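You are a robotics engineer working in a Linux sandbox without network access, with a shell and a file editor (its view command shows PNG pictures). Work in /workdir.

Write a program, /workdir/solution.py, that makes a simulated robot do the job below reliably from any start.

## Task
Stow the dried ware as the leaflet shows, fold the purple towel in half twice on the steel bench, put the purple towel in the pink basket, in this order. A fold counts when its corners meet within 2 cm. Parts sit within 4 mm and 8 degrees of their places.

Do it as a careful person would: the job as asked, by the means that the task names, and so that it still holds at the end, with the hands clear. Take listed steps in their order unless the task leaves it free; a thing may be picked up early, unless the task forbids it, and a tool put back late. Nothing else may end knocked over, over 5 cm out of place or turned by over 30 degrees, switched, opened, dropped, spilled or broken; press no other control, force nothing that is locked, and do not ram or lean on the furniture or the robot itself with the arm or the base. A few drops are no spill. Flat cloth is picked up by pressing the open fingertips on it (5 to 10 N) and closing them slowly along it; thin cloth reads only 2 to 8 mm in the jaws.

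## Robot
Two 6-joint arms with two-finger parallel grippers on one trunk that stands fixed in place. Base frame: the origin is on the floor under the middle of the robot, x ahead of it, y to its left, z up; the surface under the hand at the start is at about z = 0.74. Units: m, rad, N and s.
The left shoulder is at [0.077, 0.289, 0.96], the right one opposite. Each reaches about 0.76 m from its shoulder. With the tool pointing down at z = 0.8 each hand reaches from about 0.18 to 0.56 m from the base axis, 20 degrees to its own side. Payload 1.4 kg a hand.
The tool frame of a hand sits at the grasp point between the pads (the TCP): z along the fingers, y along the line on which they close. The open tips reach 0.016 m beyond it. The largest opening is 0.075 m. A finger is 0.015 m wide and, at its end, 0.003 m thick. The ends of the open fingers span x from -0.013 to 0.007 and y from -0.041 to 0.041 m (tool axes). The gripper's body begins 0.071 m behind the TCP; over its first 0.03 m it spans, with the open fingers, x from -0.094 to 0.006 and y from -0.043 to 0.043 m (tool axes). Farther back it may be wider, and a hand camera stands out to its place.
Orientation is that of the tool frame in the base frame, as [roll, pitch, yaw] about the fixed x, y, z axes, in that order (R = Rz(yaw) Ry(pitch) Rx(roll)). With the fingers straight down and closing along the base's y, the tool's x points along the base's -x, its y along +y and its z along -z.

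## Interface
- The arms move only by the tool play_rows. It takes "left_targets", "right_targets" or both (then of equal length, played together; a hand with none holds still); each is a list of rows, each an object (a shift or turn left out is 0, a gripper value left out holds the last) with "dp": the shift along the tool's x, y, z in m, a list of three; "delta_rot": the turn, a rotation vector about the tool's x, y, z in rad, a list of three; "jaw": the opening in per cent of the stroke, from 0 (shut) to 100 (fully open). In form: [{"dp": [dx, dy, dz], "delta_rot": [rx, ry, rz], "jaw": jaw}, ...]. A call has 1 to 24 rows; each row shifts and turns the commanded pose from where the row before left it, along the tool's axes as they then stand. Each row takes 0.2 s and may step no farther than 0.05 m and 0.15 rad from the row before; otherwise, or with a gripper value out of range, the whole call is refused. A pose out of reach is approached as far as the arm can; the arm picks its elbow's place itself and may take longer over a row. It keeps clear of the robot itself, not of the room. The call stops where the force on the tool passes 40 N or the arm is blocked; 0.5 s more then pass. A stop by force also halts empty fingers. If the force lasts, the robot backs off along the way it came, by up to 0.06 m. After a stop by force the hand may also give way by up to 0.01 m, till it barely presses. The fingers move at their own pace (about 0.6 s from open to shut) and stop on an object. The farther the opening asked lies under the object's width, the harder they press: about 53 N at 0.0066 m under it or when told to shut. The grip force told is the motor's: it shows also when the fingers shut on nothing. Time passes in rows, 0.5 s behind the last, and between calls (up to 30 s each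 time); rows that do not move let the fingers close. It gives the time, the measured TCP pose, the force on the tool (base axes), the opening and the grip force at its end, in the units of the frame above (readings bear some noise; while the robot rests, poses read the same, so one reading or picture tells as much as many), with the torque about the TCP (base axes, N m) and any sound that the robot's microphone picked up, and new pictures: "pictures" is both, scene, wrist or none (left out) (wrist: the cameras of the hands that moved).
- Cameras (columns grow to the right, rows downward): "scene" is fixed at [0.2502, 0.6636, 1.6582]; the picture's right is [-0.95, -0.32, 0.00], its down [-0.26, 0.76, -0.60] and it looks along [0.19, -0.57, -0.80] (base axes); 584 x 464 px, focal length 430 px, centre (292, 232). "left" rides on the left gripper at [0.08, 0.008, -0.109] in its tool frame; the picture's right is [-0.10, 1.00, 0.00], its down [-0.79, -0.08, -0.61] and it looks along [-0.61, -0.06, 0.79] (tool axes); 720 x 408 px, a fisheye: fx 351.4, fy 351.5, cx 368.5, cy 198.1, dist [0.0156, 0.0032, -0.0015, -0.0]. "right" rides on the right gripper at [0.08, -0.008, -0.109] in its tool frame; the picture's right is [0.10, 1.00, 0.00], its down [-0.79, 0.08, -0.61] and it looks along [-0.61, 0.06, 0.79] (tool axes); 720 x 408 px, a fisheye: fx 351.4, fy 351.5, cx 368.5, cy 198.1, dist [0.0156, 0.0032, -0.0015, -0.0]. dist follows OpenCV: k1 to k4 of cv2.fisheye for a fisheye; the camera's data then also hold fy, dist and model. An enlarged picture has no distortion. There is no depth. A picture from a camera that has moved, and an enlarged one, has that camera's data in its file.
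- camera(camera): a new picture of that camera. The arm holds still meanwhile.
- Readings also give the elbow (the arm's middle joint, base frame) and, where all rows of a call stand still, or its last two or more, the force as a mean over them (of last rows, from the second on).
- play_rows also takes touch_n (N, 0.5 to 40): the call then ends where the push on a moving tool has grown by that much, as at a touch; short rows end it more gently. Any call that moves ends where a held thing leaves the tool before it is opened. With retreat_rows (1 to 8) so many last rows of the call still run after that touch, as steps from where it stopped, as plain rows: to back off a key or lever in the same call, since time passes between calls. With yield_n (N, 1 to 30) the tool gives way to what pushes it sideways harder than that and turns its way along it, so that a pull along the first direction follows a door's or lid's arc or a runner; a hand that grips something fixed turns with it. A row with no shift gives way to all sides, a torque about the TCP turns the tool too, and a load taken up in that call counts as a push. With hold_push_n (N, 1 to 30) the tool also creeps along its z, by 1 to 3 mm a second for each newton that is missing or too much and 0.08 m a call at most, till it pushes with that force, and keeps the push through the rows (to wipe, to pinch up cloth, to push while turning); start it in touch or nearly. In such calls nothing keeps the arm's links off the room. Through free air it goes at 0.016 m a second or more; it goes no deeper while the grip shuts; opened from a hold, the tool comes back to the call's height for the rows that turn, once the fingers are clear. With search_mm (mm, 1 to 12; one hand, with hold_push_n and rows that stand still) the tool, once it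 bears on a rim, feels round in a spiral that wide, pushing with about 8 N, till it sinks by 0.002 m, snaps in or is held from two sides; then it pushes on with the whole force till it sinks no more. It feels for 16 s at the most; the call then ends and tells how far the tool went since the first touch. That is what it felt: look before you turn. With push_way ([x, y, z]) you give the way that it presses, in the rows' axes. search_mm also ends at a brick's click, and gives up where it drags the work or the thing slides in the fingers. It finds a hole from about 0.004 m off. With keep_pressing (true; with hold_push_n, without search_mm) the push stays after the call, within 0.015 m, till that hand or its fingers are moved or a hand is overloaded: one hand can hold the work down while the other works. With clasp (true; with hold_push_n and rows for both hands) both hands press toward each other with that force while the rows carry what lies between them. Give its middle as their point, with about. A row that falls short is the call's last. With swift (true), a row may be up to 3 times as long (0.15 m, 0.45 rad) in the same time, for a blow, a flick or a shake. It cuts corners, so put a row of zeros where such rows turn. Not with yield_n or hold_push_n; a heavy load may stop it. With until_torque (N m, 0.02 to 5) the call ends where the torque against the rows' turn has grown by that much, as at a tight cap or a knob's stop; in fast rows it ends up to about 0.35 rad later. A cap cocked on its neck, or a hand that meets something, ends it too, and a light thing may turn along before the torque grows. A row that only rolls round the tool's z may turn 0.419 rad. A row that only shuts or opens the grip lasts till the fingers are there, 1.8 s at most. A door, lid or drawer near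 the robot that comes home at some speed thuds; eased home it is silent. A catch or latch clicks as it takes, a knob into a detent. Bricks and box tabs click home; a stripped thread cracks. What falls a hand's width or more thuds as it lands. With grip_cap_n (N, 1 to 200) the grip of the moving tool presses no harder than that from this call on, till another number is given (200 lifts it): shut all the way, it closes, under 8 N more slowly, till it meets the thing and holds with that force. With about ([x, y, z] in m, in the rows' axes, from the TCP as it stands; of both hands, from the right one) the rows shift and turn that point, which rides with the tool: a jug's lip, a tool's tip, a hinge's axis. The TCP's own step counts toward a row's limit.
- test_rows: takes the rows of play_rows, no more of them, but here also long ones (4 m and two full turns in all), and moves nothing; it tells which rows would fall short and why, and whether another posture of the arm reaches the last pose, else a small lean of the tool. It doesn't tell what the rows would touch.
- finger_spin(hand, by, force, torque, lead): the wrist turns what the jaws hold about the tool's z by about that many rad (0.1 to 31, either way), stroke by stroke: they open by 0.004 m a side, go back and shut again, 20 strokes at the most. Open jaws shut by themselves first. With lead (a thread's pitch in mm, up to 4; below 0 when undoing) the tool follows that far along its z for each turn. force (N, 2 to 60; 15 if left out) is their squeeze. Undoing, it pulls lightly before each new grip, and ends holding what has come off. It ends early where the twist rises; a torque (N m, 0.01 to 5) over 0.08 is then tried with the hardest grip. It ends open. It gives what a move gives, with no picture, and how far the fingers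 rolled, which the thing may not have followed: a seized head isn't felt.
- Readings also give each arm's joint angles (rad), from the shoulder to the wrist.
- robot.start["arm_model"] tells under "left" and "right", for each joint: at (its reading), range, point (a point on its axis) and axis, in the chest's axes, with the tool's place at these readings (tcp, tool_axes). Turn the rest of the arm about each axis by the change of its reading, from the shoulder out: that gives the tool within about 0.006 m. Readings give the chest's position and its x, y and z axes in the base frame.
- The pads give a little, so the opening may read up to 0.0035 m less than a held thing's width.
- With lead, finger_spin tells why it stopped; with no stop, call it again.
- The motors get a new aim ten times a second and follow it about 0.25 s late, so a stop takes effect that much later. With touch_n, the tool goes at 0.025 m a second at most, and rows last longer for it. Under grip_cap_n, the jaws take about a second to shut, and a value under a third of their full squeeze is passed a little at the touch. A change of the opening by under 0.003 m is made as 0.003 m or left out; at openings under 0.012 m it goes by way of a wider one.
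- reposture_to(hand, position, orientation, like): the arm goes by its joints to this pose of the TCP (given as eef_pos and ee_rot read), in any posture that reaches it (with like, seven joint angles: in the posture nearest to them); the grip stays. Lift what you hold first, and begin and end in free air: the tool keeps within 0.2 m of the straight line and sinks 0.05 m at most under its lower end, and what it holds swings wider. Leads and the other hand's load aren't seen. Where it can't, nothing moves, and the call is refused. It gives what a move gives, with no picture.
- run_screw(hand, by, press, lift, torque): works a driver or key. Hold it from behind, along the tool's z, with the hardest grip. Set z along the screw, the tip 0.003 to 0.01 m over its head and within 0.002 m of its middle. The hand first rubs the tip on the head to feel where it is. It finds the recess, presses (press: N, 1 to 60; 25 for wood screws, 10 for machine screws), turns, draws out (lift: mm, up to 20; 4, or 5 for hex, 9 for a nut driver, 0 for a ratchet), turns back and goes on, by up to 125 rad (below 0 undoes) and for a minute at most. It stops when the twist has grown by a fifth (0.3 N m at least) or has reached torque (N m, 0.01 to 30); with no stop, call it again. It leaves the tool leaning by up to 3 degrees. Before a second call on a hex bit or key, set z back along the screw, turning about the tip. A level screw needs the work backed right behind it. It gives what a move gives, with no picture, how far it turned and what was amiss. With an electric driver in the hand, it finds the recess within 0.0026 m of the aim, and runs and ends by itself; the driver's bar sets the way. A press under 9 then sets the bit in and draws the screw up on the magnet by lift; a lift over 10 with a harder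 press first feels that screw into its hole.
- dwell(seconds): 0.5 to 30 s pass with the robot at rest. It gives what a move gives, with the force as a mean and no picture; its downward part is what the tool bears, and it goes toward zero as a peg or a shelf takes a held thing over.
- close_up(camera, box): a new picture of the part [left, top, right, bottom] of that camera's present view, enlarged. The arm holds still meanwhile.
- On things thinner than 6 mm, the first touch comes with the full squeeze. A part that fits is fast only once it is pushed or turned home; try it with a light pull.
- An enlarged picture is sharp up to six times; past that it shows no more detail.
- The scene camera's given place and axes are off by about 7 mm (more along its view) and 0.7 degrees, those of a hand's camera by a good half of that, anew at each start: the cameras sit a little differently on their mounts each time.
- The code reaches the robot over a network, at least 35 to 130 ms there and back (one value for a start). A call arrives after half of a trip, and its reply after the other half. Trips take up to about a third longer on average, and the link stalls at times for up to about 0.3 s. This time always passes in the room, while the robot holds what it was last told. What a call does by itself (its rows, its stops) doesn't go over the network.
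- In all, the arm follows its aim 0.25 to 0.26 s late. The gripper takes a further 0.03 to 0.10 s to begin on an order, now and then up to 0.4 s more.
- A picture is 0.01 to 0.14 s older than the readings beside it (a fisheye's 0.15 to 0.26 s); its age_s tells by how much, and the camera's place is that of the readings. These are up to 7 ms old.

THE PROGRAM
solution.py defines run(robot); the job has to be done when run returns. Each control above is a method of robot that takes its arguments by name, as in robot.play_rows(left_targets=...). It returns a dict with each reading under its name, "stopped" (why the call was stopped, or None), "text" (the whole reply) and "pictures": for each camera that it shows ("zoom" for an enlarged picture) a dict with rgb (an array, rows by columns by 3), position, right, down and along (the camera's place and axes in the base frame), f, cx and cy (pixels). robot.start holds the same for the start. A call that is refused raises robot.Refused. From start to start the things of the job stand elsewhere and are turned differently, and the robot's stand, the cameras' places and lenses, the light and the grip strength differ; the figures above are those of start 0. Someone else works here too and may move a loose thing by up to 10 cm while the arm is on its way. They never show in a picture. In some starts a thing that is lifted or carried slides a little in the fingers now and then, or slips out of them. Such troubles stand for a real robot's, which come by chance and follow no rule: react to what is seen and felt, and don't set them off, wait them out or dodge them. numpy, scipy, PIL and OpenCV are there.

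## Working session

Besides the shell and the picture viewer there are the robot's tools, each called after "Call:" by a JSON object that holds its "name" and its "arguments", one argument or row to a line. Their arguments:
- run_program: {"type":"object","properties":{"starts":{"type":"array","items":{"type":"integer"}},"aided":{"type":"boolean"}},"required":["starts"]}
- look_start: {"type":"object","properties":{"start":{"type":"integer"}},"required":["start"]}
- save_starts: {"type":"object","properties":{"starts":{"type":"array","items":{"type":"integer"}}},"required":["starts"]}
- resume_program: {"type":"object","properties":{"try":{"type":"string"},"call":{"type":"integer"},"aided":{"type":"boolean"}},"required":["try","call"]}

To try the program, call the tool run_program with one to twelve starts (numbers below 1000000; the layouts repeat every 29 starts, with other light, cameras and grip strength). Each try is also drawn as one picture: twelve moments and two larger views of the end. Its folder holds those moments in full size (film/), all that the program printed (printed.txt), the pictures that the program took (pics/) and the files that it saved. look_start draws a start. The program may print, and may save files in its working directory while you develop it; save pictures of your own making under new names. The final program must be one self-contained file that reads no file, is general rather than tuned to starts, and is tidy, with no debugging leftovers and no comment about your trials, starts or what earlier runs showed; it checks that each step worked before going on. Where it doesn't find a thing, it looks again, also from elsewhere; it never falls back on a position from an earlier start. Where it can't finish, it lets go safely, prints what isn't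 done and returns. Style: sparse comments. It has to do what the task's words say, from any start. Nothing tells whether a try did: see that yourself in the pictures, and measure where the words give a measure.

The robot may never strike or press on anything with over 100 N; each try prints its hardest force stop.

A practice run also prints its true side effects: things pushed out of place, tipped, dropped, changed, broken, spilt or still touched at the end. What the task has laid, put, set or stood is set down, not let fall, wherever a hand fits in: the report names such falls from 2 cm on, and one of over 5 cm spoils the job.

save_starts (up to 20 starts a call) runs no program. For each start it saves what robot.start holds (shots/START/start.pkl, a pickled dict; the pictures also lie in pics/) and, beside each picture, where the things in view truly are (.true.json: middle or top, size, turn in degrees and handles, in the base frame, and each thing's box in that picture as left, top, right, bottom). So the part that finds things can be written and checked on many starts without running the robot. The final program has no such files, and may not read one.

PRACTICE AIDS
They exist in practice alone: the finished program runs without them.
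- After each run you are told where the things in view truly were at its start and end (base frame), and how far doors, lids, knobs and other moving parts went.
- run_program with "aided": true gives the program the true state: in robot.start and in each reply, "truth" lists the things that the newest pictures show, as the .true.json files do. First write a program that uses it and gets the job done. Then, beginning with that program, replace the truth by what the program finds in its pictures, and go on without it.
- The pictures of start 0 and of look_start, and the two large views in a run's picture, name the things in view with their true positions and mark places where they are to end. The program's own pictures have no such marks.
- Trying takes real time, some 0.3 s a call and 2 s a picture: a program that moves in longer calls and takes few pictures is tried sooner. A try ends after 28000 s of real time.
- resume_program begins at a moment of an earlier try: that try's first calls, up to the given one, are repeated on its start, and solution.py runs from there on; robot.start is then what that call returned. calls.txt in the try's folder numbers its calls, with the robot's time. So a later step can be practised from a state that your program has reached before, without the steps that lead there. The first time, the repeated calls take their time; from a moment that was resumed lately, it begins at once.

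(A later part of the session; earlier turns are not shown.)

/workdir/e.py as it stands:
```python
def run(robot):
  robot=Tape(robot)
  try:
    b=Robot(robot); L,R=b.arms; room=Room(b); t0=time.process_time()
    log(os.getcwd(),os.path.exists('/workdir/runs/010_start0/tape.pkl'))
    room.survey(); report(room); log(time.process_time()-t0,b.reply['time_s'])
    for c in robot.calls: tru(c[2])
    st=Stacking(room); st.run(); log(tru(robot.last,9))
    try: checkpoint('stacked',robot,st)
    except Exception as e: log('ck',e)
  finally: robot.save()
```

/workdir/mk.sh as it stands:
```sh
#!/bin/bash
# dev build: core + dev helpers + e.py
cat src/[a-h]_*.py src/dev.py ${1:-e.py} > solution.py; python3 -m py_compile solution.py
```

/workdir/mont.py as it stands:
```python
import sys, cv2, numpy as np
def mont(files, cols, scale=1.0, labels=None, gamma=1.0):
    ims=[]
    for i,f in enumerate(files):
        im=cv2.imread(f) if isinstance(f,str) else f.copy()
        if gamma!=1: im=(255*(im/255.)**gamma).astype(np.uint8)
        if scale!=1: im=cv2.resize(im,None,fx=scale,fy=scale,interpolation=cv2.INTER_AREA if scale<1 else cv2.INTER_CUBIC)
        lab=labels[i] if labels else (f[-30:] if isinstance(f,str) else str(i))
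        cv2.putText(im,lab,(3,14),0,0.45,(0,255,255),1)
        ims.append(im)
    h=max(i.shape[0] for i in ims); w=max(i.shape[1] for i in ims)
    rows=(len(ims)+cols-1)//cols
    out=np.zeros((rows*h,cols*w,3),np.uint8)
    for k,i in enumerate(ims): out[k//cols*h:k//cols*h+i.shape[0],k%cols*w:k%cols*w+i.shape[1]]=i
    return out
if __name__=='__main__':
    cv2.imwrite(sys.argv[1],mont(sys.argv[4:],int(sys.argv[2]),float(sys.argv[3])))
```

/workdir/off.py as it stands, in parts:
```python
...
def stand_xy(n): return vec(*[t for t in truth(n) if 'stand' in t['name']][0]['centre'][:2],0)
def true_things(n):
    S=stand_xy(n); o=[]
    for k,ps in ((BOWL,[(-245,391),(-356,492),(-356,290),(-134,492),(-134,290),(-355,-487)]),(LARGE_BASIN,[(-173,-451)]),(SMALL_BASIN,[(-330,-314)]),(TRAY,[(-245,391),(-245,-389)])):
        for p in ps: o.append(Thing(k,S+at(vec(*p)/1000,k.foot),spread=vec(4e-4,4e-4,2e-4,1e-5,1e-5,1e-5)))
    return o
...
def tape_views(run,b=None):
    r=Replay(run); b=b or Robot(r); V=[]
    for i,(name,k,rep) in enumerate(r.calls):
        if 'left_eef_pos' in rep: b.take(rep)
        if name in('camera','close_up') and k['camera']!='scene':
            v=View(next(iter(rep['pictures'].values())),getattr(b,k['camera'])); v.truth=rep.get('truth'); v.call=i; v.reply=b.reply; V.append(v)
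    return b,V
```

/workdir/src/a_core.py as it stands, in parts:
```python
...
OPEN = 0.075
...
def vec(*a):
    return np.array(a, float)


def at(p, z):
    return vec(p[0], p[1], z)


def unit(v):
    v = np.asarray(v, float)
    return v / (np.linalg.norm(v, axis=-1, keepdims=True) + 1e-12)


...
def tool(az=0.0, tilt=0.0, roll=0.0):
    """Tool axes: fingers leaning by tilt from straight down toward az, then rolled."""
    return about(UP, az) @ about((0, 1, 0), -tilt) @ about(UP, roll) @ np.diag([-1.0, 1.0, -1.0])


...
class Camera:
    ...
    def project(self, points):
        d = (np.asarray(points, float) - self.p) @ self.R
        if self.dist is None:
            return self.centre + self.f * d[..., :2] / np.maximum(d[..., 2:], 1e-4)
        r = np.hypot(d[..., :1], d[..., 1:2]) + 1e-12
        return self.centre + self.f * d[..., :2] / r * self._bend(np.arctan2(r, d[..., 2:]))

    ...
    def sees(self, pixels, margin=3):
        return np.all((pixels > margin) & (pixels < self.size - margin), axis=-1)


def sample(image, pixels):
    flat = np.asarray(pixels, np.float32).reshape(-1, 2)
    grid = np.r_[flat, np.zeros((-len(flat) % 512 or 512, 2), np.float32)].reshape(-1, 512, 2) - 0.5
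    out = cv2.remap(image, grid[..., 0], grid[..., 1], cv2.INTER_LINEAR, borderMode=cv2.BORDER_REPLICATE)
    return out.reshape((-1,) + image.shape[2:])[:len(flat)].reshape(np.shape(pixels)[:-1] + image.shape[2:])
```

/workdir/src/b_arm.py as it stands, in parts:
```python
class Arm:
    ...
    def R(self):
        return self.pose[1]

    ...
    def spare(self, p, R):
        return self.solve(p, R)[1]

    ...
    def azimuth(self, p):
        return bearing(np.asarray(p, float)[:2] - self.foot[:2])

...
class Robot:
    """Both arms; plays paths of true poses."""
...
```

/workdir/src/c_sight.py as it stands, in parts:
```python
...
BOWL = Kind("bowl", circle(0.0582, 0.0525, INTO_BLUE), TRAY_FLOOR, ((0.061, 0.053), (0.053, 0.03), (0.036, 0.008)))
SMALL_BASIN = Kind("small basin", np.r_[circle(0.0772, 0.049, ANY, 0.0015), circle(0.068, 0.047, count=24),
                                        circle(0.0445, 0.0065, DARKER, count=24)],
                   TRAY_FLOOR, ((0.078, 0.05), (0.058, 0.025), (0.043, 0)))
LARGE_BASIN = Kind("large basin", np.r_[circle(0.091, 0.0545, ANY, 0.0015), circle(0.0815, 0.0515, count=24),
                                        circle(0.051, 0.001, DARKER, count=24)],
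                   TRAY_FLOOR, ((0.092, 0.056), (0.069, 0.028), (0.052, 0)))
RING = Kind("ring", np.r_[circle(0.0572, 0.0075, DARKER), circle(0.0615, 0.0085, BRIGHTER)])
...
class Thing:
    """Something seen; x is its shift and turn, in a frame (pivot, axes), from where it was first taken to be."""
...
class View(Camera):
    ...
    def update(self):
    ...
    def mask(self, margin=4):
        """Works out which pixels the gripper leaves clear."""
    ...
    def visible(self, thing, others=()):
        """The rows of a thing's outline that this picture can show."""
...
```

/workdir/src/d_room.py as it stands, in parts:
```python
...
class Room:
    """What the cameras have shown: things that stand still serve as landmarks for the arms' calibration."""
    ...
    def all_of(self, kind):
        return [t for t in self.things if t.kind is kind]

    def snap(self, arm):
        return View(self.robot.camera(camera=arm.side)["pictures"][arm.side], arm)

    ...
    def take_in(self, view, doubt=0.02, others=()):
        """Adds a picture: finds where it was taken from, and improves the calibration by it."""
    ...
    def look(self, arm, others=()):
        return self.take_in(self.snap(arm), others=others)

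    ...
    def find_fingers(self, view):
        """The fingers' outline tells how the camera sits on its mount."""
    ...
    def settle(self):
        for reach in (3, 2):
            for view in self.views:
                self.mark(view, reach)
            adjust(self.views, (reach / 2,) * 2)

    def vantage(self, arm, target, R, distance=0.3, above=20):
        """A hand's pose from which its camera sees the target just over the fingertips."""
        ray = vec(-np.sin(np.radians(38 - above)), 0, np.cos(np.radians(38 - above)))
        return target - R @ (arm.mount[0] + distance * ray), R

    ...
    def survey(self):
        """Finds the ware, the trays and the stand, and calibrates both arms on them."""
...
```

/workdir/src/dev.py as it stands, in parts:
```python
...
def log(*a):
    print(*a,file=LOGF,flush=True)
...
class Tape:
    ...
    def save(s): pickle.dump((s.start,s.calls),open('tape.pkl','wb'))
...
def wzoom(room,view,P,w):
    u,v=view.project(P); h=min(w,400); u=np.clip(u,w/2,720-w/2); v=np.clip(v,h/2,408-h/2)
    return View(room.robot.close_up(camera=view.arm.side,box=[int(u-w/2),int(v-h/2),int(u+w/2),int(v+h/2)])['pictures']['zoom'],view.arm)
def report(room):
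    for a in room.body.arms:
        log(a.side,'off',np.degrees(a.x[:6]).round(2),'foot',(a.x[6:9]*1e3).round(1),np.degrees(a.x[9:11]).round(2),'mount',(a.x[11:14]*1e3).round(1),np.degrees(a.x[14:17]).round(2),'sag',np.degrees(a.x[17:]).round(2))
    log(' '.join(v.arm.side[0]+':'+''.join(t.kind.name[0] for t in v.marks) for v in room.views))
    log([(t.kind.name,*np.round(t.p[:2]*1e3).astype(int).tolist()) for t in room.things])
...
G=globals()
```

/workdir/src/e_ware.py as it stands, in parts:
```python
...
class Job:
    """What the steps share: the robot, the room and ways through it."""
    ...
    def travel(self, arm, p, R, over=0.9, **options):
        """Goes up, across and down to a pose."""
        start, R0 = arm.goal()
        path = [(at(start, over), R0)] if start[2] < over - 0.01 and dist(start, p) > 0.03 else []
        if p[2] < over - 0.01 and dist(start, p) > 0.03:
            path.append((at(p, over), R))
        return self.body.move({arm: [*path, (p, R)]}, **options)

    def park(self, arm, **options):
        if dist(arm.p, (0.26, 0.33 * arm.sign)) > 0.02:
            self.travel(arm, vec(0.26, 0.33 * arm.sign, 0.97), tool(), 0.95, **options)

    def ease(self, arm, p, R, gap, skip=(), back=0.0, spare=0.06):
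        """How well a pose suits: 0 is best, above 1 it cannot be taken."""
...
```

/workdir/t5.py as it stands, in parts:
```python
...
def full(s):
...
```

```bash
cd /workdir && cat > t9.py <<'E'
from off import *
from t5 import full
res={}
DATA=[]
for s in (0,1,3):
    b,room,V,S=full(s)
    for kind in (LARGE_BASIN,SMALL_BASIN,BOWL):
        for t in room.all_of(kind):
            for v in V:
                if v.zoom<1.1 and np.linalg.norm(v.p-t.p)<.34 and len(v.visible(t,room.things))>.4*len(t.outline): DATA.append((kind,t,v,room.things))
ims=[]
for kind in (LARGE_BASIN,SMALL_BASIN,BOWL):
    rs=np.arange(0.01,kind.radius+.008,.0004); zs=np.arange(-.004,.066,.0004); a=np.linspace(0,2*np.pi,72,endpoint=False)
    E=np.zeros((len(zs),len(rs))); N=E.copy(); G=E.copy(); cnt=0
    for k,t,v,things in DATA:
        if k is not kind or cnt>25: continue
        cnt+=1
        im=np.log(v.image+15); gx=cv2.Sobel(im,-1,1,0)/8; gy=cv2.Sobel(im,-1,0,1)/8
        r,z,A=np.meshgrid(rs,zs,a); P=t.p+np.stack([r*np.cos(A),r*np.sin(A),z],-1); T=np.stack([-np.sin(A),np.cos(A),0*A],-1)
        u=v.project(P); tt=unit(v.project(P+1e-4*T)-u); n=tt[...,::-1]*(-1,1)
        g=sample(gx,u)*n[...,:1]+sample(gy,u)*n[...,1:]; m=np.sqrt((g**2).mean(-1))
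        ok=v.sees(u)&(sample(v.room,u)>0)
        eye=v.p-t.p; loc=P-t.p; H=kind.height; cross=eye+(H-eye[2])/np.minimum(loc[...,2:]-eye[2],-1e-6)*(loc-eye)
        ok&=(z>H-.012)|(np.linalg.norm(cross[...,:2],axis=-1)<kind.radius-.014)
        E+=(ok*m/(m+.05)).sum(-1); N+=ok.sum(-1); G+=(ok*g.mean(-1)/(m+.05)).sum(-1)
    E/=np.maximum(N,50); G/=np.maximum(N,50); print(kind.name,cnt)
    mx=(E==ndimage.maximum_filter(E,(9,5)))&(E>.33)
    for i,j in sorted(zip(*np.nonzero(mx)),key=lambda ij:-E[ij])[:9]: print('  r %.1f z %.1f E %.2f sign %.2f'%(rs[j]*1e3,zs[i]*1e3,E[i,j],G[i,j]))
    ims.append(cv2.resize(cv2.applyColorMap((np.clip((E-.1)/.55,0,1)*255).astype(np.uint8)[::-1],cv2.COLORMAP_INFERNO),None,fx=2.4,fy=2.4))
cv2.imwrite('v/m.png',mont(ims,3,1))
E
time python3 t9.py
```

```text
large basin 1
  r 92.0 z 52.8 E 0.49 sign -0.15
  r 92.4 z 55.2 E 0.49 sign -0.30
  r 90.0 z 55.2 E 0.48 sign 0.47
  r 81.6 z 51.2 E 0.45 sign -0.40
  r 89.2 z 48.8 E 0.43 sign -0.19
  r 87.2 z 47.2 E 0.42 sign -0.12
  r 85.2 z 46.0 E 0.41 sign -0.16
  r 22.4 z 1.6 E 0.40 sign 0.25
  r 94.8 z 50.4 E 0.38 sign 0.09
small basin 5
  r 78.0 z 46.4 E 0.76 sign 0.23
  r 45.2 z 8.8 E 0.74 sign -0.68
  r 76.4 z 49.2 E 0.74 sign 0.67
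  r 78.8 z 49.6 E 0.71 sign -0.49
  r 68.4 z 46.0 E 0.71 sign 0.07
  r 48.4 z 3.6 E 0.70 sign -0.52
  r 44.0 z 3.2 E 0.64 sign -0.35
  r 44.0 z 0.4 E 0.63 sign -0.53
  r 73.2 z 38.0 E 0.58 sign 0.22
bowl 26
  r 58.0 z 52.4 E 0.80 sign -0.75
  r 60.8 z 54.0 E 0.67 sign -0.37
  r 56.0 z 45.2 E 0.42 sign 0.01
real	1m13.825s
user	1m10.898s
sys	0m3.817s
```

View /workdir/v/m.png

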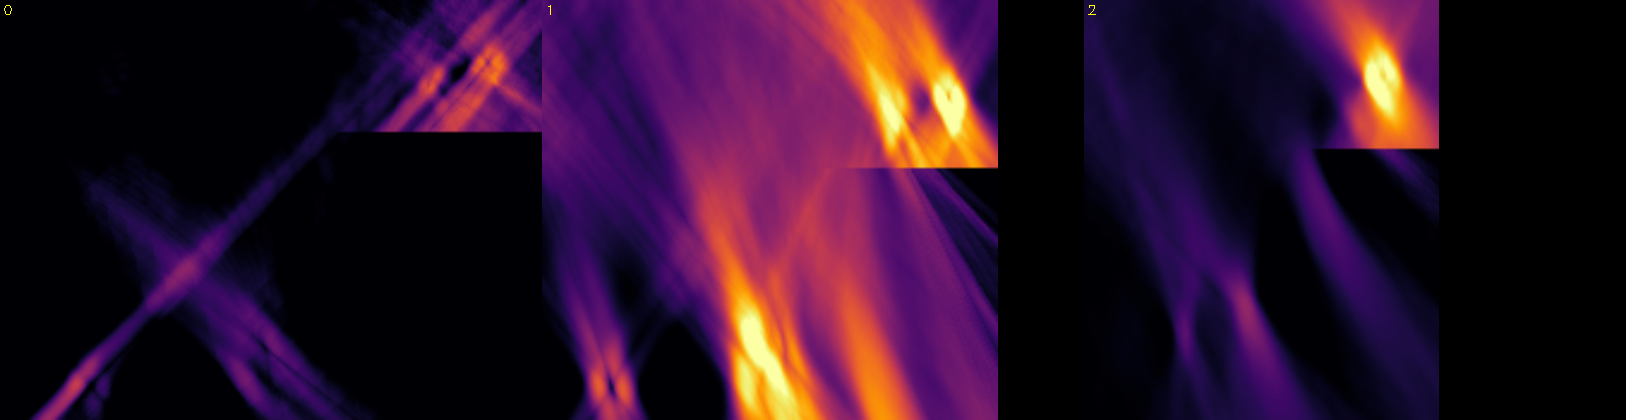

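```bash
cd /workdir && cat > e1.py <<'E'
def run(robot):
  robot=Tape(robot)
  try:
    b=Robot(robot); L,R=b.arms; room=Room(b)
    room.survey(); report(room); job=Job(room); job.park(L)
    S=at(room.stand.p,0)-(0,.1245,0)
    for c in ((-.173,-.451),(-.33,-.314)):
        P=S+at(c,.78); az=R.azimuth(P)
        for tilt,roll,d in ((10,0,.22),(20,90,.22),(20,-90,.22),(45,0,.2),(45,60,.2),(30,-50,.25),(-5,45,.24)):
            p,Rr=room.vantage(R,P,tool(az,tilt,roll),d,22)
            if R.spare(p,Rr)<.05 or job.ease(R,p,Rr,OPEN)>1: log('skip',tilt,roll); continue
            job.travel(R,p,Rr,.9,rest=3,jaw=OPEN); v=room.look(R); wzoom(room,v,P,330)
    for y,az in ((-.06,0),(-.2,0)):
        job.travel(R,S+vec(-.06,y,.9),tool(az+15,62),.95,rest=3); v=room.snap(R)
        for u in (230,330,430): robot.close_up(camera='right',box=[u-10,20,u+130,160])
    job.park(R)
  finally: robot.save()
E
./mk.sh e1.py
```

```text
(no output)
```

Call:
{"name": "run_program", "arguments": {
  "starts": [7,2],
  "aided": true
}}

```text
start 7: the program ran to its end; ended at 93 s after 59 calls; force stops 0; side effects: none; picture: runs/012_start7/film.png
truly, at the start (base frame, m): ware stand middle [0.595, -0.18, 0.881], turned -90.0 degrees; large nesting basin middle [0.422, -0.632, 0.773], turned -90.0 degrees; small nesting basin middle [0.265, -0.495, 0.77], turned -90.0 degrees; blue-rimmed rice bowl middle [0.35, 0.21, 0.771], turned -90.0 degrees; blue-rimmed rice bowl middle [0.239, 0.311, 0.771], turned -90.0 degrees; blue-rimmed rice bowl middle [0.239, 0.109, 0.771], turned -90.0 degrees; blue-rimmed rice bowl middle [0.461, 0.311, 0.771], turned -90.0 degrees; blue-rimmed rice bowl middle [0.461, 0.109, 0.771], turned -90.0 degrees; blue-rimmed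 rice bowl middle [0.24, -0.668, 0.771], turned -90.0 degrees; short ladle middle [0.579, -0.57, 0.753], turned -90.0 degrees; short ladle middle [0.635, -0.61, 0.753], turned 90.0 degrees; short ladle middle [0.691, -0.569, 0.753], turned -90.0 degrees; purple towel middle [0.312, -0.187, 0.755], its own corners [[0.365, -0.227, 0.741], [0.337, -0.132, 0.741], [0.228, -0.096, 0.742], [0.27, -0.344, 0.745]], 45% lying open; steel bench top [0.57, -0.38, 0.74], turned -90.0 degrees; ware basket top [0.621, 0.184, 0.744], turned -90.0 degrees; blue draining tray middle [0.35, -0.57, 0.745], turned -90.0 degrees
truly, at the end (base frame, m): ware stand middle [0.595, -0.18, 0.881], turned -90.0 degrees; large nesting basin middle [0.422, -0.632, 0.773], turned -90.0 degrees; small nesting basin middle [0.265, -0.495, 0.77], turned -90.0 degrees; blue-rimmed rice bowl middle [0.35, 0.21, 0.771], turned -90.0 degrees; blue-rimmed rice bowl middle [0.239, 0.311, 0.771], turned -90.0 degrees; blue-rimmed rice bowl middle [0.239, 0.109, 0.771], turned -90.0 degrees; blue-rimmed rice bowl middle [0.461, 0.311, 0.771], turned -90.0 degrees; blue-rimmed rice bowl middle [0.461, 0.109, 0.771], turned -90.0 degrees; blue-rimmed rice bowl middle [0.24, -0.668, 0.771], turned -90.0 degrees; short ladle middle [0.579, -0.57, 0.753], turned -90.0 degrees; short ladle middle [0.635, -0.61, 0.753], turned 90.0 degrees; short ladle middle [0.691, -0.569, 0.753], turned -90.0 degrees; purple towel middle [0.312, -0.187, 0.755], its own corners [[0.365, -0.227, 0.741], [0.337, -0.132, 0.741], [0.228, -0.096, 0.742], [0.27, -0.344, 0.745]], 45% lying open; steel bench top [0.57, -0.38, 0.74], turned -90.0 degrees; ware basket top [0.621, 0.184, 0.744], turned -90.0 degrees; blue draining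 tray middle [0.35, 0.21, 0.745], turned -90.0 degrees

start 2: the program ran to its end; ended at 80 s after 55 calls; force stops 0; side effects: none; picture: runs/012_start2/film.png
truly, at the start (base frame, m): ware stand middle [0.595, -0.08, 0.881], turned -90.0 degrees; large nesting basin middle [0.422, -0.532, 0.773], turned -90.0 degrees; small nesting basin middle [0.265, -0.395, 0.77], turned -90.0 degrees; blue-rimmed rice bowl middle [0.35, 0.31, 0.771], turned -90.0 degrees; blue-rimmed rice bowl middle [0.239, 0.411, 0.771], turned -90.0 degrees; blue-rimmed rice bowl middle [0.239, 0.209, 0.771], turned -90.0 degrees; blue-rimmed rice bowl middle [0.461, 0.411, 0.771], turned -90.0 degrees; blue-rimmed rice bowl middle [0.461, 0.209, 0.771], turned -90.0 degrees; blue-rimmed rice bowl middle [0.24, -0.568, 0.771], turned -90.0 degrees; short ladle middle [0.593, -0.46, 0.753], turned -91.0 degrees; short ladle middle [0.649, -0.502, 0.753], turned 89.0 degrees; short ladle middle [0.705, -0.462, 0.753], turned -91.0 degrees; purple towel middle [0.312, -0.087, 0.755], its own corners [[0.365, -0.127, 0.741], [0.337, -0.032, 0.741], [0.228, 0.004, 0.742], [0.27, -0.244, 0.745]], 45% lying open; steel bench top [0.57, -0.28, 0.74], turned -90.0 degrees; ware basket top [0.621, 0.284, 0.744], turned -90.0 degrees; blue draining tray middle [0.35, -0.47, 0.745], turned -90.0 degrees
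truly, at the end (base frame, m): ware stand middle [0.595, -0.08, 0.881], turned -90.0 degrees; large nesting basin middle [0.422, -0.532, 0.773], turned -90.0 degrees; small nesting basin middle [0.265, -0.395, 0.77], turned -90.0 degrees; blue-rimmed rice bowl middle [0.35, 0.31, 0.771], turned -90.0 degrees; blue-rimmed rice bowl middle [0.239, 0.411, 0.771], turned -90.0 degrees; blue-rimmed rice bowl middle [0.239, 0.209, 0.771], turned -90.0 degrees; blue-rimmed rice bowl middle [0.461, 0.411, 0.771], turned -90.0 degrees; blue-rimmed rice bowl middle [0.461, 0.209, 0.771], turned -90.0 degrees; blue-rimmed rice bowl middle [0.24, -0.568, 0.771], turned -90.0 degrees; short ladle middle [0.593, -0.46, 0.753], turned -91.0 degrees; short ladle middle [0.649, -0.502, 0.753], turned 89.0 degrees; short ladle middle [0.705, -0.462, 0.753], turned -91.0 degrees; purple towel middle [0.312, -0.087, 0.755], its own corners [[0.365, -0.127, 0.741], [0.337, -0.032, 0.741], [0.228, 0.004, 0.742], [0.27, -0.244, 0.745]], 45% lying open; steel bench top [0.57, -0.28, 0.74], turned -90.0 degrees; ware basket top [0.621, 0.284, 0.744], turned -90.0 degrees; blue draining tray middle [0.35, 0.31, 0.745], turned -90.0 degrees
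```

```bash
cd /workdir && cat runs/012_start7/log.txt runs/012_start2/log.txt| cut -c1-250; python3 mont.py v/m.png 6 0.36 $(ls runs/012_start7/pics/*zoom*.png | tail -6) $(ls runs/012_start2/pics/*zoom*.png | tail -6)
```

```text
left off [ 0.22 -0.22 -0.31  0.39 -0.81 -5.18] foot [-5.9  0.4  1.9] [ 0.12 -0.77] mount [-2.3 -0.   3.4] [ 0.25 -0.22  0.15] sag [0.08 0.13 0.36]
right off [ 0.11 -0.21  0.45  2.95 -0.13 -1.91] foot [6.5 0.4 0.9] [ 0.04 -0.95] mount [-3.9 -2.3  4.5] [-0.24  0.07  0.03] sag [0.07 0.15 0.48]
l:fbbbbbts r:fbbbblstts l:fbbbbts r:fblsts l:fbbbbts r:fblst l:fbbbbts r:fblsts l:fbbblstts r:fbbbltts
[('bowl', 230, 110), ('bowl', 231, 313), ('bowl', 342, 211), ('bowl', 452, 110), ('bowl', 453, 312), ('bowl', 231, -665), ('large basin', 413, -629), ('small basin', 256, -493), ('tray', 341, 211), ('tray', 341, -568), ('stand', 586, -56)]
skip -5 45
skip 45 0
skip 45 60
skip 30 -50
left off [ 0.15 -0.35 -0.68 -3.48 -0.05  1.23] foot [-10.1   2.1   1.9] [ 0.2  -0.57] mount [ 2.1  1.1 -4.4] [0.19 0.59 0.16] sag [0.07 0.13 0.4 ]
right off [ 0.02 -0.14 -0.03 -0.69 -1.42 -0.43] foot [ 7.1 -1.7  2.3] [-0.04 -1.04] mount [-2.9 -0.5  8.2] [-0.16 -0.34  0.14] sag [0.08 0.14 0.42]
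l:fbbbbbsts r:fblsts l:fbbbbbts r:fblsts l:fbbbbts r:fblst l:fbbbbsts r:fblsts l:fbbblstts r:fbbbbltts
[('bowl', 356, 312), ('bowl', 467, 211), ('bowl', 245, 211), ('bowl', 245, 413), ('bowl', 467, 413), ('bowl', 249, -566), ('large basin', 431, -529), ('small basin', 274, -394), ('tray', 357, 312), ('tray', 359, -468), ('stand', 602, 46)]
skip -5 45
skip 20 90
skip 45 0
skip 45 60
skip 30 -50
```

View /workdir/v/m.png

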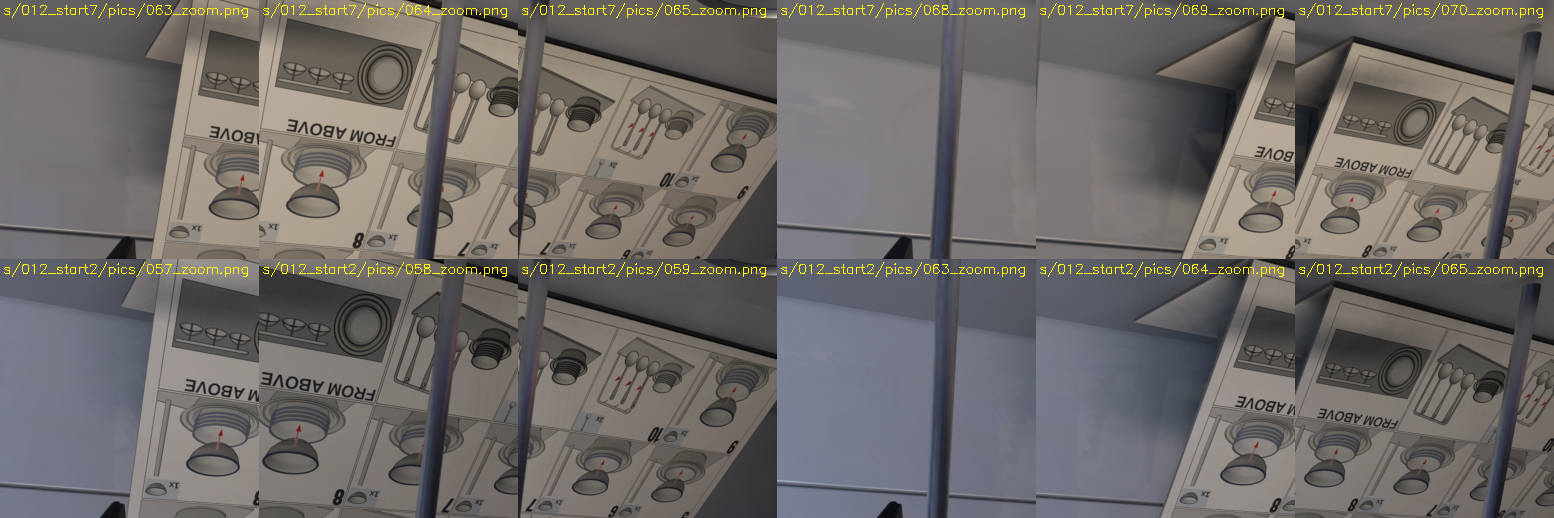

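```bash
cd /workdir && python3 - <<'E'
import cv2,numpy as np
im=cv2.imread('runs/012_start7/pics/064_zoom.png')
g=cv2.GaussianBlur(cv2.cvtColor(im,cv2.COLOR_BGR2GRAY),(0,0),1)
c=im[30:330,20:480]; cv2.imwrite('v/a.png',cv2.resize((255*(c/255.)**.75).astype(np.uint8),None,fx=3,fy=3,interpolation=cv2.INTER_CUBIC))
E
```

```text
(no output)
```

View /workdir/v/a.png

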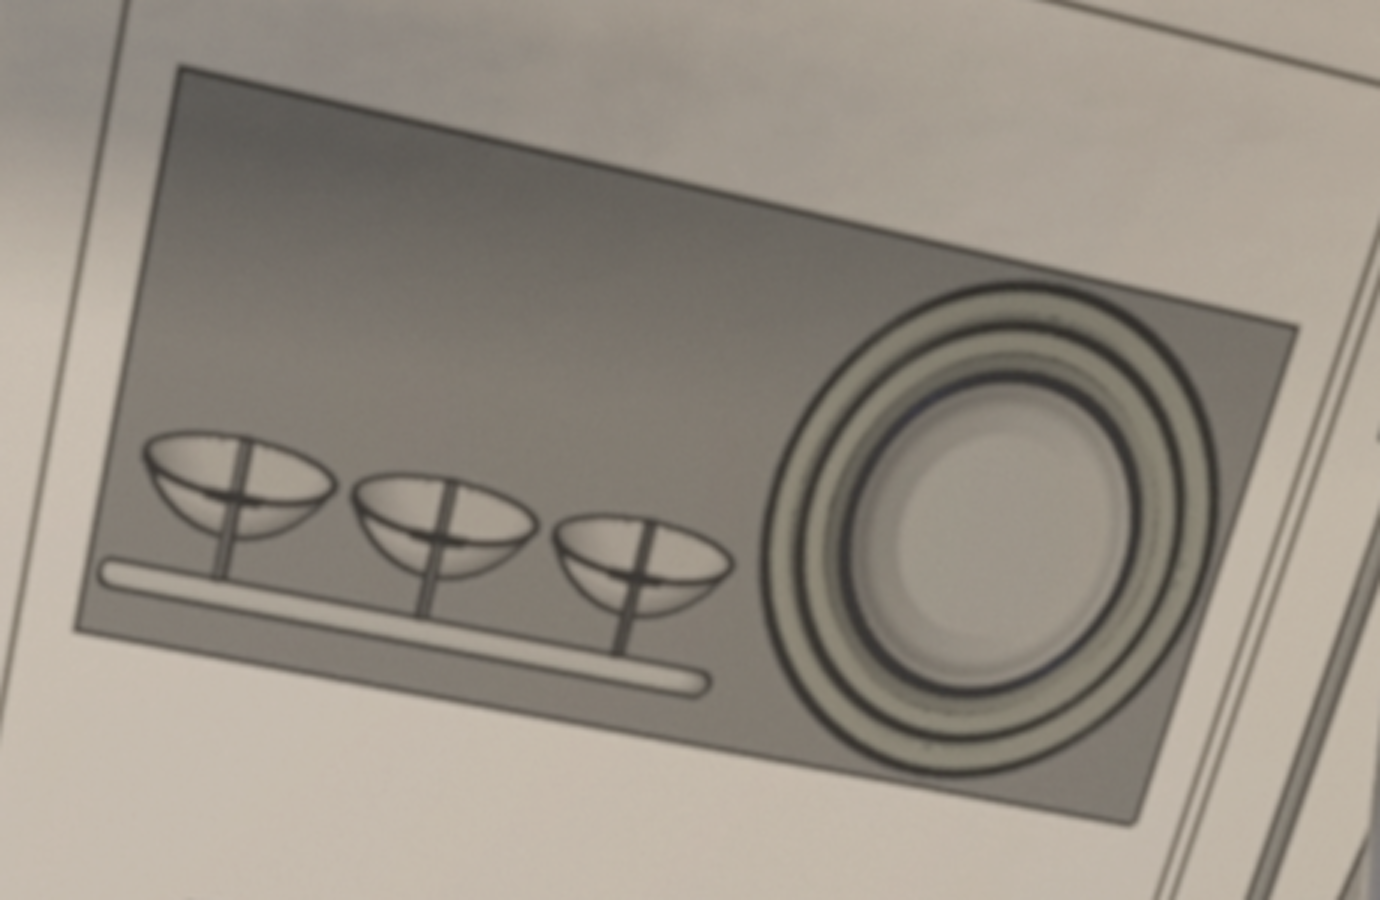

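```bash
cd /workdir && python3 - <<'E'
import cv2,numpy as np
np.set_printoptions(precision=1,suppress=True)
H=cv2.getPerspectiveTransform(np.float32([[180,66],[1299,326],[1135,825],[76,630]]),np.float32([[-98,-222.5],[-98,222.5],[98,222.5],[98,-222.5]]))
f=lambda *p: cv2.perspectiveTransform(np.float32([[p]]),H)[0,0]
for n,p in dict(tip1=(246,438),h1=(232,499),root1=(219,579),tip2=(452,481),h2=(437,540),root2=(423,617),tip3=(651,521),h3=(634,578),root3=(619,654),railL=(110,572),railR=(698,684),cupback=(225,538),cupL=(146,453),cupR=(335,487)).items(): print(n,f(*p))
im=cv2.imread('v/a.png'); A=np.array([[0,3,700],[3,0,310],[0,0,1.]])
w=cv2.warpPerspective(im,A@H,(1400,620),flags=cv2.INTER_CUBIC); g=cv2.cvtColor(w,cv2.COLOR_BGR2GRAY).astype(float)
for y in (-173,-94.5,-16):
    for dy in (-8,8,0):
        col=g[:,int(700+3*(y+dy))-2:int(700+3*(y+dy))+3].mean(1); x=(np.arange(620)-310)/3
        m=[round(x[i],1) for i in range(320,600) if col[i]==col[i-5:i+6].min() and col[i]<col[i-12:i+13].max()-15]; print(y,dy,m)
row=g[305:316].mean(0); y=(np.arange(1400)-700)/3; print([round(y[i],1) for i in range(740,1380) if row[i]==row[i-5:i+6].min() and row[i]<row[i-12:i+13].max()-15])
E
```

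```text
tip1 [  18.9 -173.4]
h1 [  41. -174.]
root1 [  70.1 -172.9]
tip2 [ 19.3 -93.1]
h2 [ 41.2 -93.7]
root2 [ 69.8 -92.3]
tip3 [ 19.2 -12.9]
h3 [ 40.8 -13.9]
root3 [ 69.6 -12.2]
railL [  75.  -213.9]
railR [75.2 22.5]
cupback [  55.1 -173.7]
cupL [  30.9 -208.9]
cupR [  29.6 -136.6]
-173 -8 [np.float64(19.3), np.float64(40.3), np.float64(40.7), np.float64(53.7), np.float64(69.7), np.float64(80.3)]
-173 8 [np.float64(19.3), np.float64(40.3), np.float64(53.3), np.float64(69.7), np.float64(80.3)]
-173 0 [np.float64(19.3), np.float64(40.0), np.float64(40.3), np.float64(69.3), np.float64(80.3)]
-94.5 -8 [np.float64(19.7), np.float64(40.3), np.float64(53.3), np.float64(70.0), np.float64(80.7)]
-94.5 8 [np.float64(19.3), np.float64(40.7), np.float64(54.0), np.float64(69.7), np.float64(70.0), np.float64(80.7)]
-94.5 0 [np.float64(19.7), np.float64(40.3), np.float64(69.3), np.float64(80.3)]
-16 -8 [np.float64(19.7), np.float64(40.3), np.float64(53.3), np.float64(69.7), np.float64(80.7)]
-16 8 [np.float64(19.0), np.float64(19.3), np.float64(40.7), np.float64(54.3), np.float64(70.0), np.float64(80.7)]
-16 0 [np.float64(19.3), np.float64(40.7), np.float64(54.7), np.float64(69.7), np.float64(80.7)]
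[np.float64(32.3), np.float64(46.0), np.float64(46.3), np.float64(57.0), np.float64(64.7), np.float64(71.3), np.float64(184.0), np.float64(202.0), np.float64(216.0), np.float64(221.0)]
```

```bash
cd /workdir
cat > t9.py <<'E'
from off import *
def cal(run,s,n=10):
    b,V=tape_views(run); room=Room(b); S=stand_xy(s); room.fixed=999
    room.things=true_things(s)+[Thing(RING,S+(0,.1245,.74),spread=vec(1e-3,1e-3,1e-3,1e-5,1e-5,1e-5))]
    for i,v in enumerate(V):
        v.update()
        if v.zoom>1.1: continue
        if i<n: room.find_fingers(v)
        v.mask(); room.take_in(v,.1 if i<6 else .03); v.maps={}
    room.settle()
    for i,v in enumerate(V):
        if v.zoom>1.1: v.x=V[i-1].x if V[i-1].zoom<1.1 else V[i-1].x; v.update(); v.mask()
    return b,room,V,S
def emap(kind,data,box,step=.0002):
    rs=np.arange(box[0],box[1],step); zs=np.arange(box[2],box[3],step); a=np.linspace(0,2*np.pi,60,endpoint=False)
    E=np.zeros((len(zs),len(rs))); N=E.copy(); G=E.copy()
    for t,v in data:
        im=np.log(cv2.GaussianBlur(v.rgb.astype(np.float32),(0,0),.8)+15); gx=cv2.Sobel(im,-1,1,0)/8; gy=cv2.Sobel(im,-1,0,1)/8
        r,z,A=np.meshgrid(rs,zs,a); P=t.p+np.stack([r*np.cos(A),r*np.sin(A),z],-1); T=np.stack([-np.sin(A),np.cos(A),0*A],-1)
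        u=v.project(P); tt=unit(v.project(P+1e-4*T)-u); n=tt[...,::-1]*(-1,1)
        g=sample(gx,u)*n[...,:1]+sample(gy,u)*n[...,1:]; m=np.sqrt((g**2).mean(-1))
        ok=v.sees(u)&(sample(v.room,u)>0)
        eye=v.p-t.p; loc=P-t.p; H=kind.height; cross=eye+(H-eye[2])/np.minimum(loc[...,2:]-eye[2],-1e-6)*(loc-eye)
        ok&=(z>H-.014)|(np.linalg.norm(cross[...,:2],axis=-1)<kind.radius-.014)
        E+=(ok*m/(m+.04)).sum(-1); N+=ok.sum(-1); G+=(ok*g.mean(-1)/(m+.04)).sum(-1)
    E/=np.maximum(N,30); G/=np.maximum(N,30)
    mx=(E==ndimage.maximum_filter(E,(13,7)))&(E>.25)
    for i,j in sorted(zip(*np.nonzero(mx)),key=lambda ij:-E[ij])[:6]: print('  r %.1f z %.1f E %.2f sign %.2f'%(rs[j]*1e3,zs[i]*1e3,E[i,j],G[i,j]))
    return cv2.resize(cv2.applyColorMap((np.clip((E-.1)/.6,0,1)*255).astype(np.uint8)[::-1],cv2.COLORMAP_INFERNO),None,fx=3,fy=3)
if __name__=='__main__':
    D={LARGE_BASIN:[],SMALL_BASIN:[]}
    for s in (7,2):
        b,room,V,S=cal(f'012_start{s}',s)
        for kind in D:
            t=room.all_of(kind)[0]
            D[kind]+=[(t,v) for v in V if v.zoom>1.1 and np.linalg.norm(v.project(t.p+(0,0,.03))-360)<200 and np.linalg.norm(v.p-t.p)<.33]
    pickle.dump([[ (t.p,v.p,v.R,v.data,v.room) for t,v in D[k]] for k in D],open('basin_views.pkl','wb'))
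    ims=[]
    for kind in D:
        print(kind.name,len(D[kind])); R=kind.radius; H=kind.height
        ims+=[emap(kind,D[kind],(R-.017,R+.005,H-.012,H+.006)),emap(kind,D[kind],(R*.56-.008,R*.56+.014,-.004,.014)),emap(kind,D[kind],(.01,.032,-.004,.014))]
    cv2.imwrite('v/m.png',mont(ims,3,1))
    cv2.imwrite('v/a.png',mont([D[k][i][1].rgb[...,::-1].copy() for k in D for i in (0,3)],4,.55,gamma=.8))
E
time python3 t9.py
```

```text
large basin 12
  r 90.4 z 54.4 E 0.72 sign 0.60
  r 81.6 z 52.6 E 0.66 sign 0.08
  r 97.0 z 47.6 E 0.45 sign 0.17
  r 96.2 z 48.6 E 0.45 sign 0.18
  r 93.8 z 60.2 E 0.26 sign -0.04
  r 94.6 z 60.2 E 0.26 sign -0.03
  r 51.3 z 1.2 E 0.71 sign -0.69
  r 56.9 z 5.4 E 0.57 sign -0.17
  r 57.3 z 2.4 E 0.56 sign -0.04
  r 58.7 z 3.4 E 0.55 sign -0.17
  r 60.3 z -0.4 E 0.54 sign -0.02
  r 60.3 z -4.0 E 0.51 sign 0.02
  r 27.2 z 1.0 E 0.35 sign 0.02
  r 22.6 z 1.8 E 0.33 sign 0.03
small basin 7
  r 76.6 z 49.4 E 0.77 sign 0.71
  r 77.2 z 51.2 E 0.73 sign -0.27
  r 78.4 z 50.0 E 0.72 sign -0.60
  r 78.6 z 47.0 E 0.72 sign 0.29
  r 67.8 z 47.4 E 0.70 sign 0.19
  r 69.4 z 45.8 E 0.68 sign 0.24
  r 43.9 z 1.6 E 0.70 sign -0.60
  r 44.3 z 10.6 E 0.62 sign -0.50
  r 53.3 z -4.0 E 0.56 sign -0.05
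  r 49.7 z 1.0 E 0.56 sign -0.17
  r 48.7 z 1.8 E 0.55 sign -0.22
  r 51.1 z -2.2 E 0.55 sign -0.20
  r 19.2 z 2.4 E 0.51 sign -0.14
  r 23.4 z 0.4 E 0.47 sign 0.16
  r 20.6 z 7.6 E 0.36 sign 0.24
  r 22.2 z -4.0 E 0.33 sign -0.19
  r 18.0 z 11.8 E 0.27 sign -0.01
real	0m29.001s
user	0m28.383s
sys	0m1.359s
```

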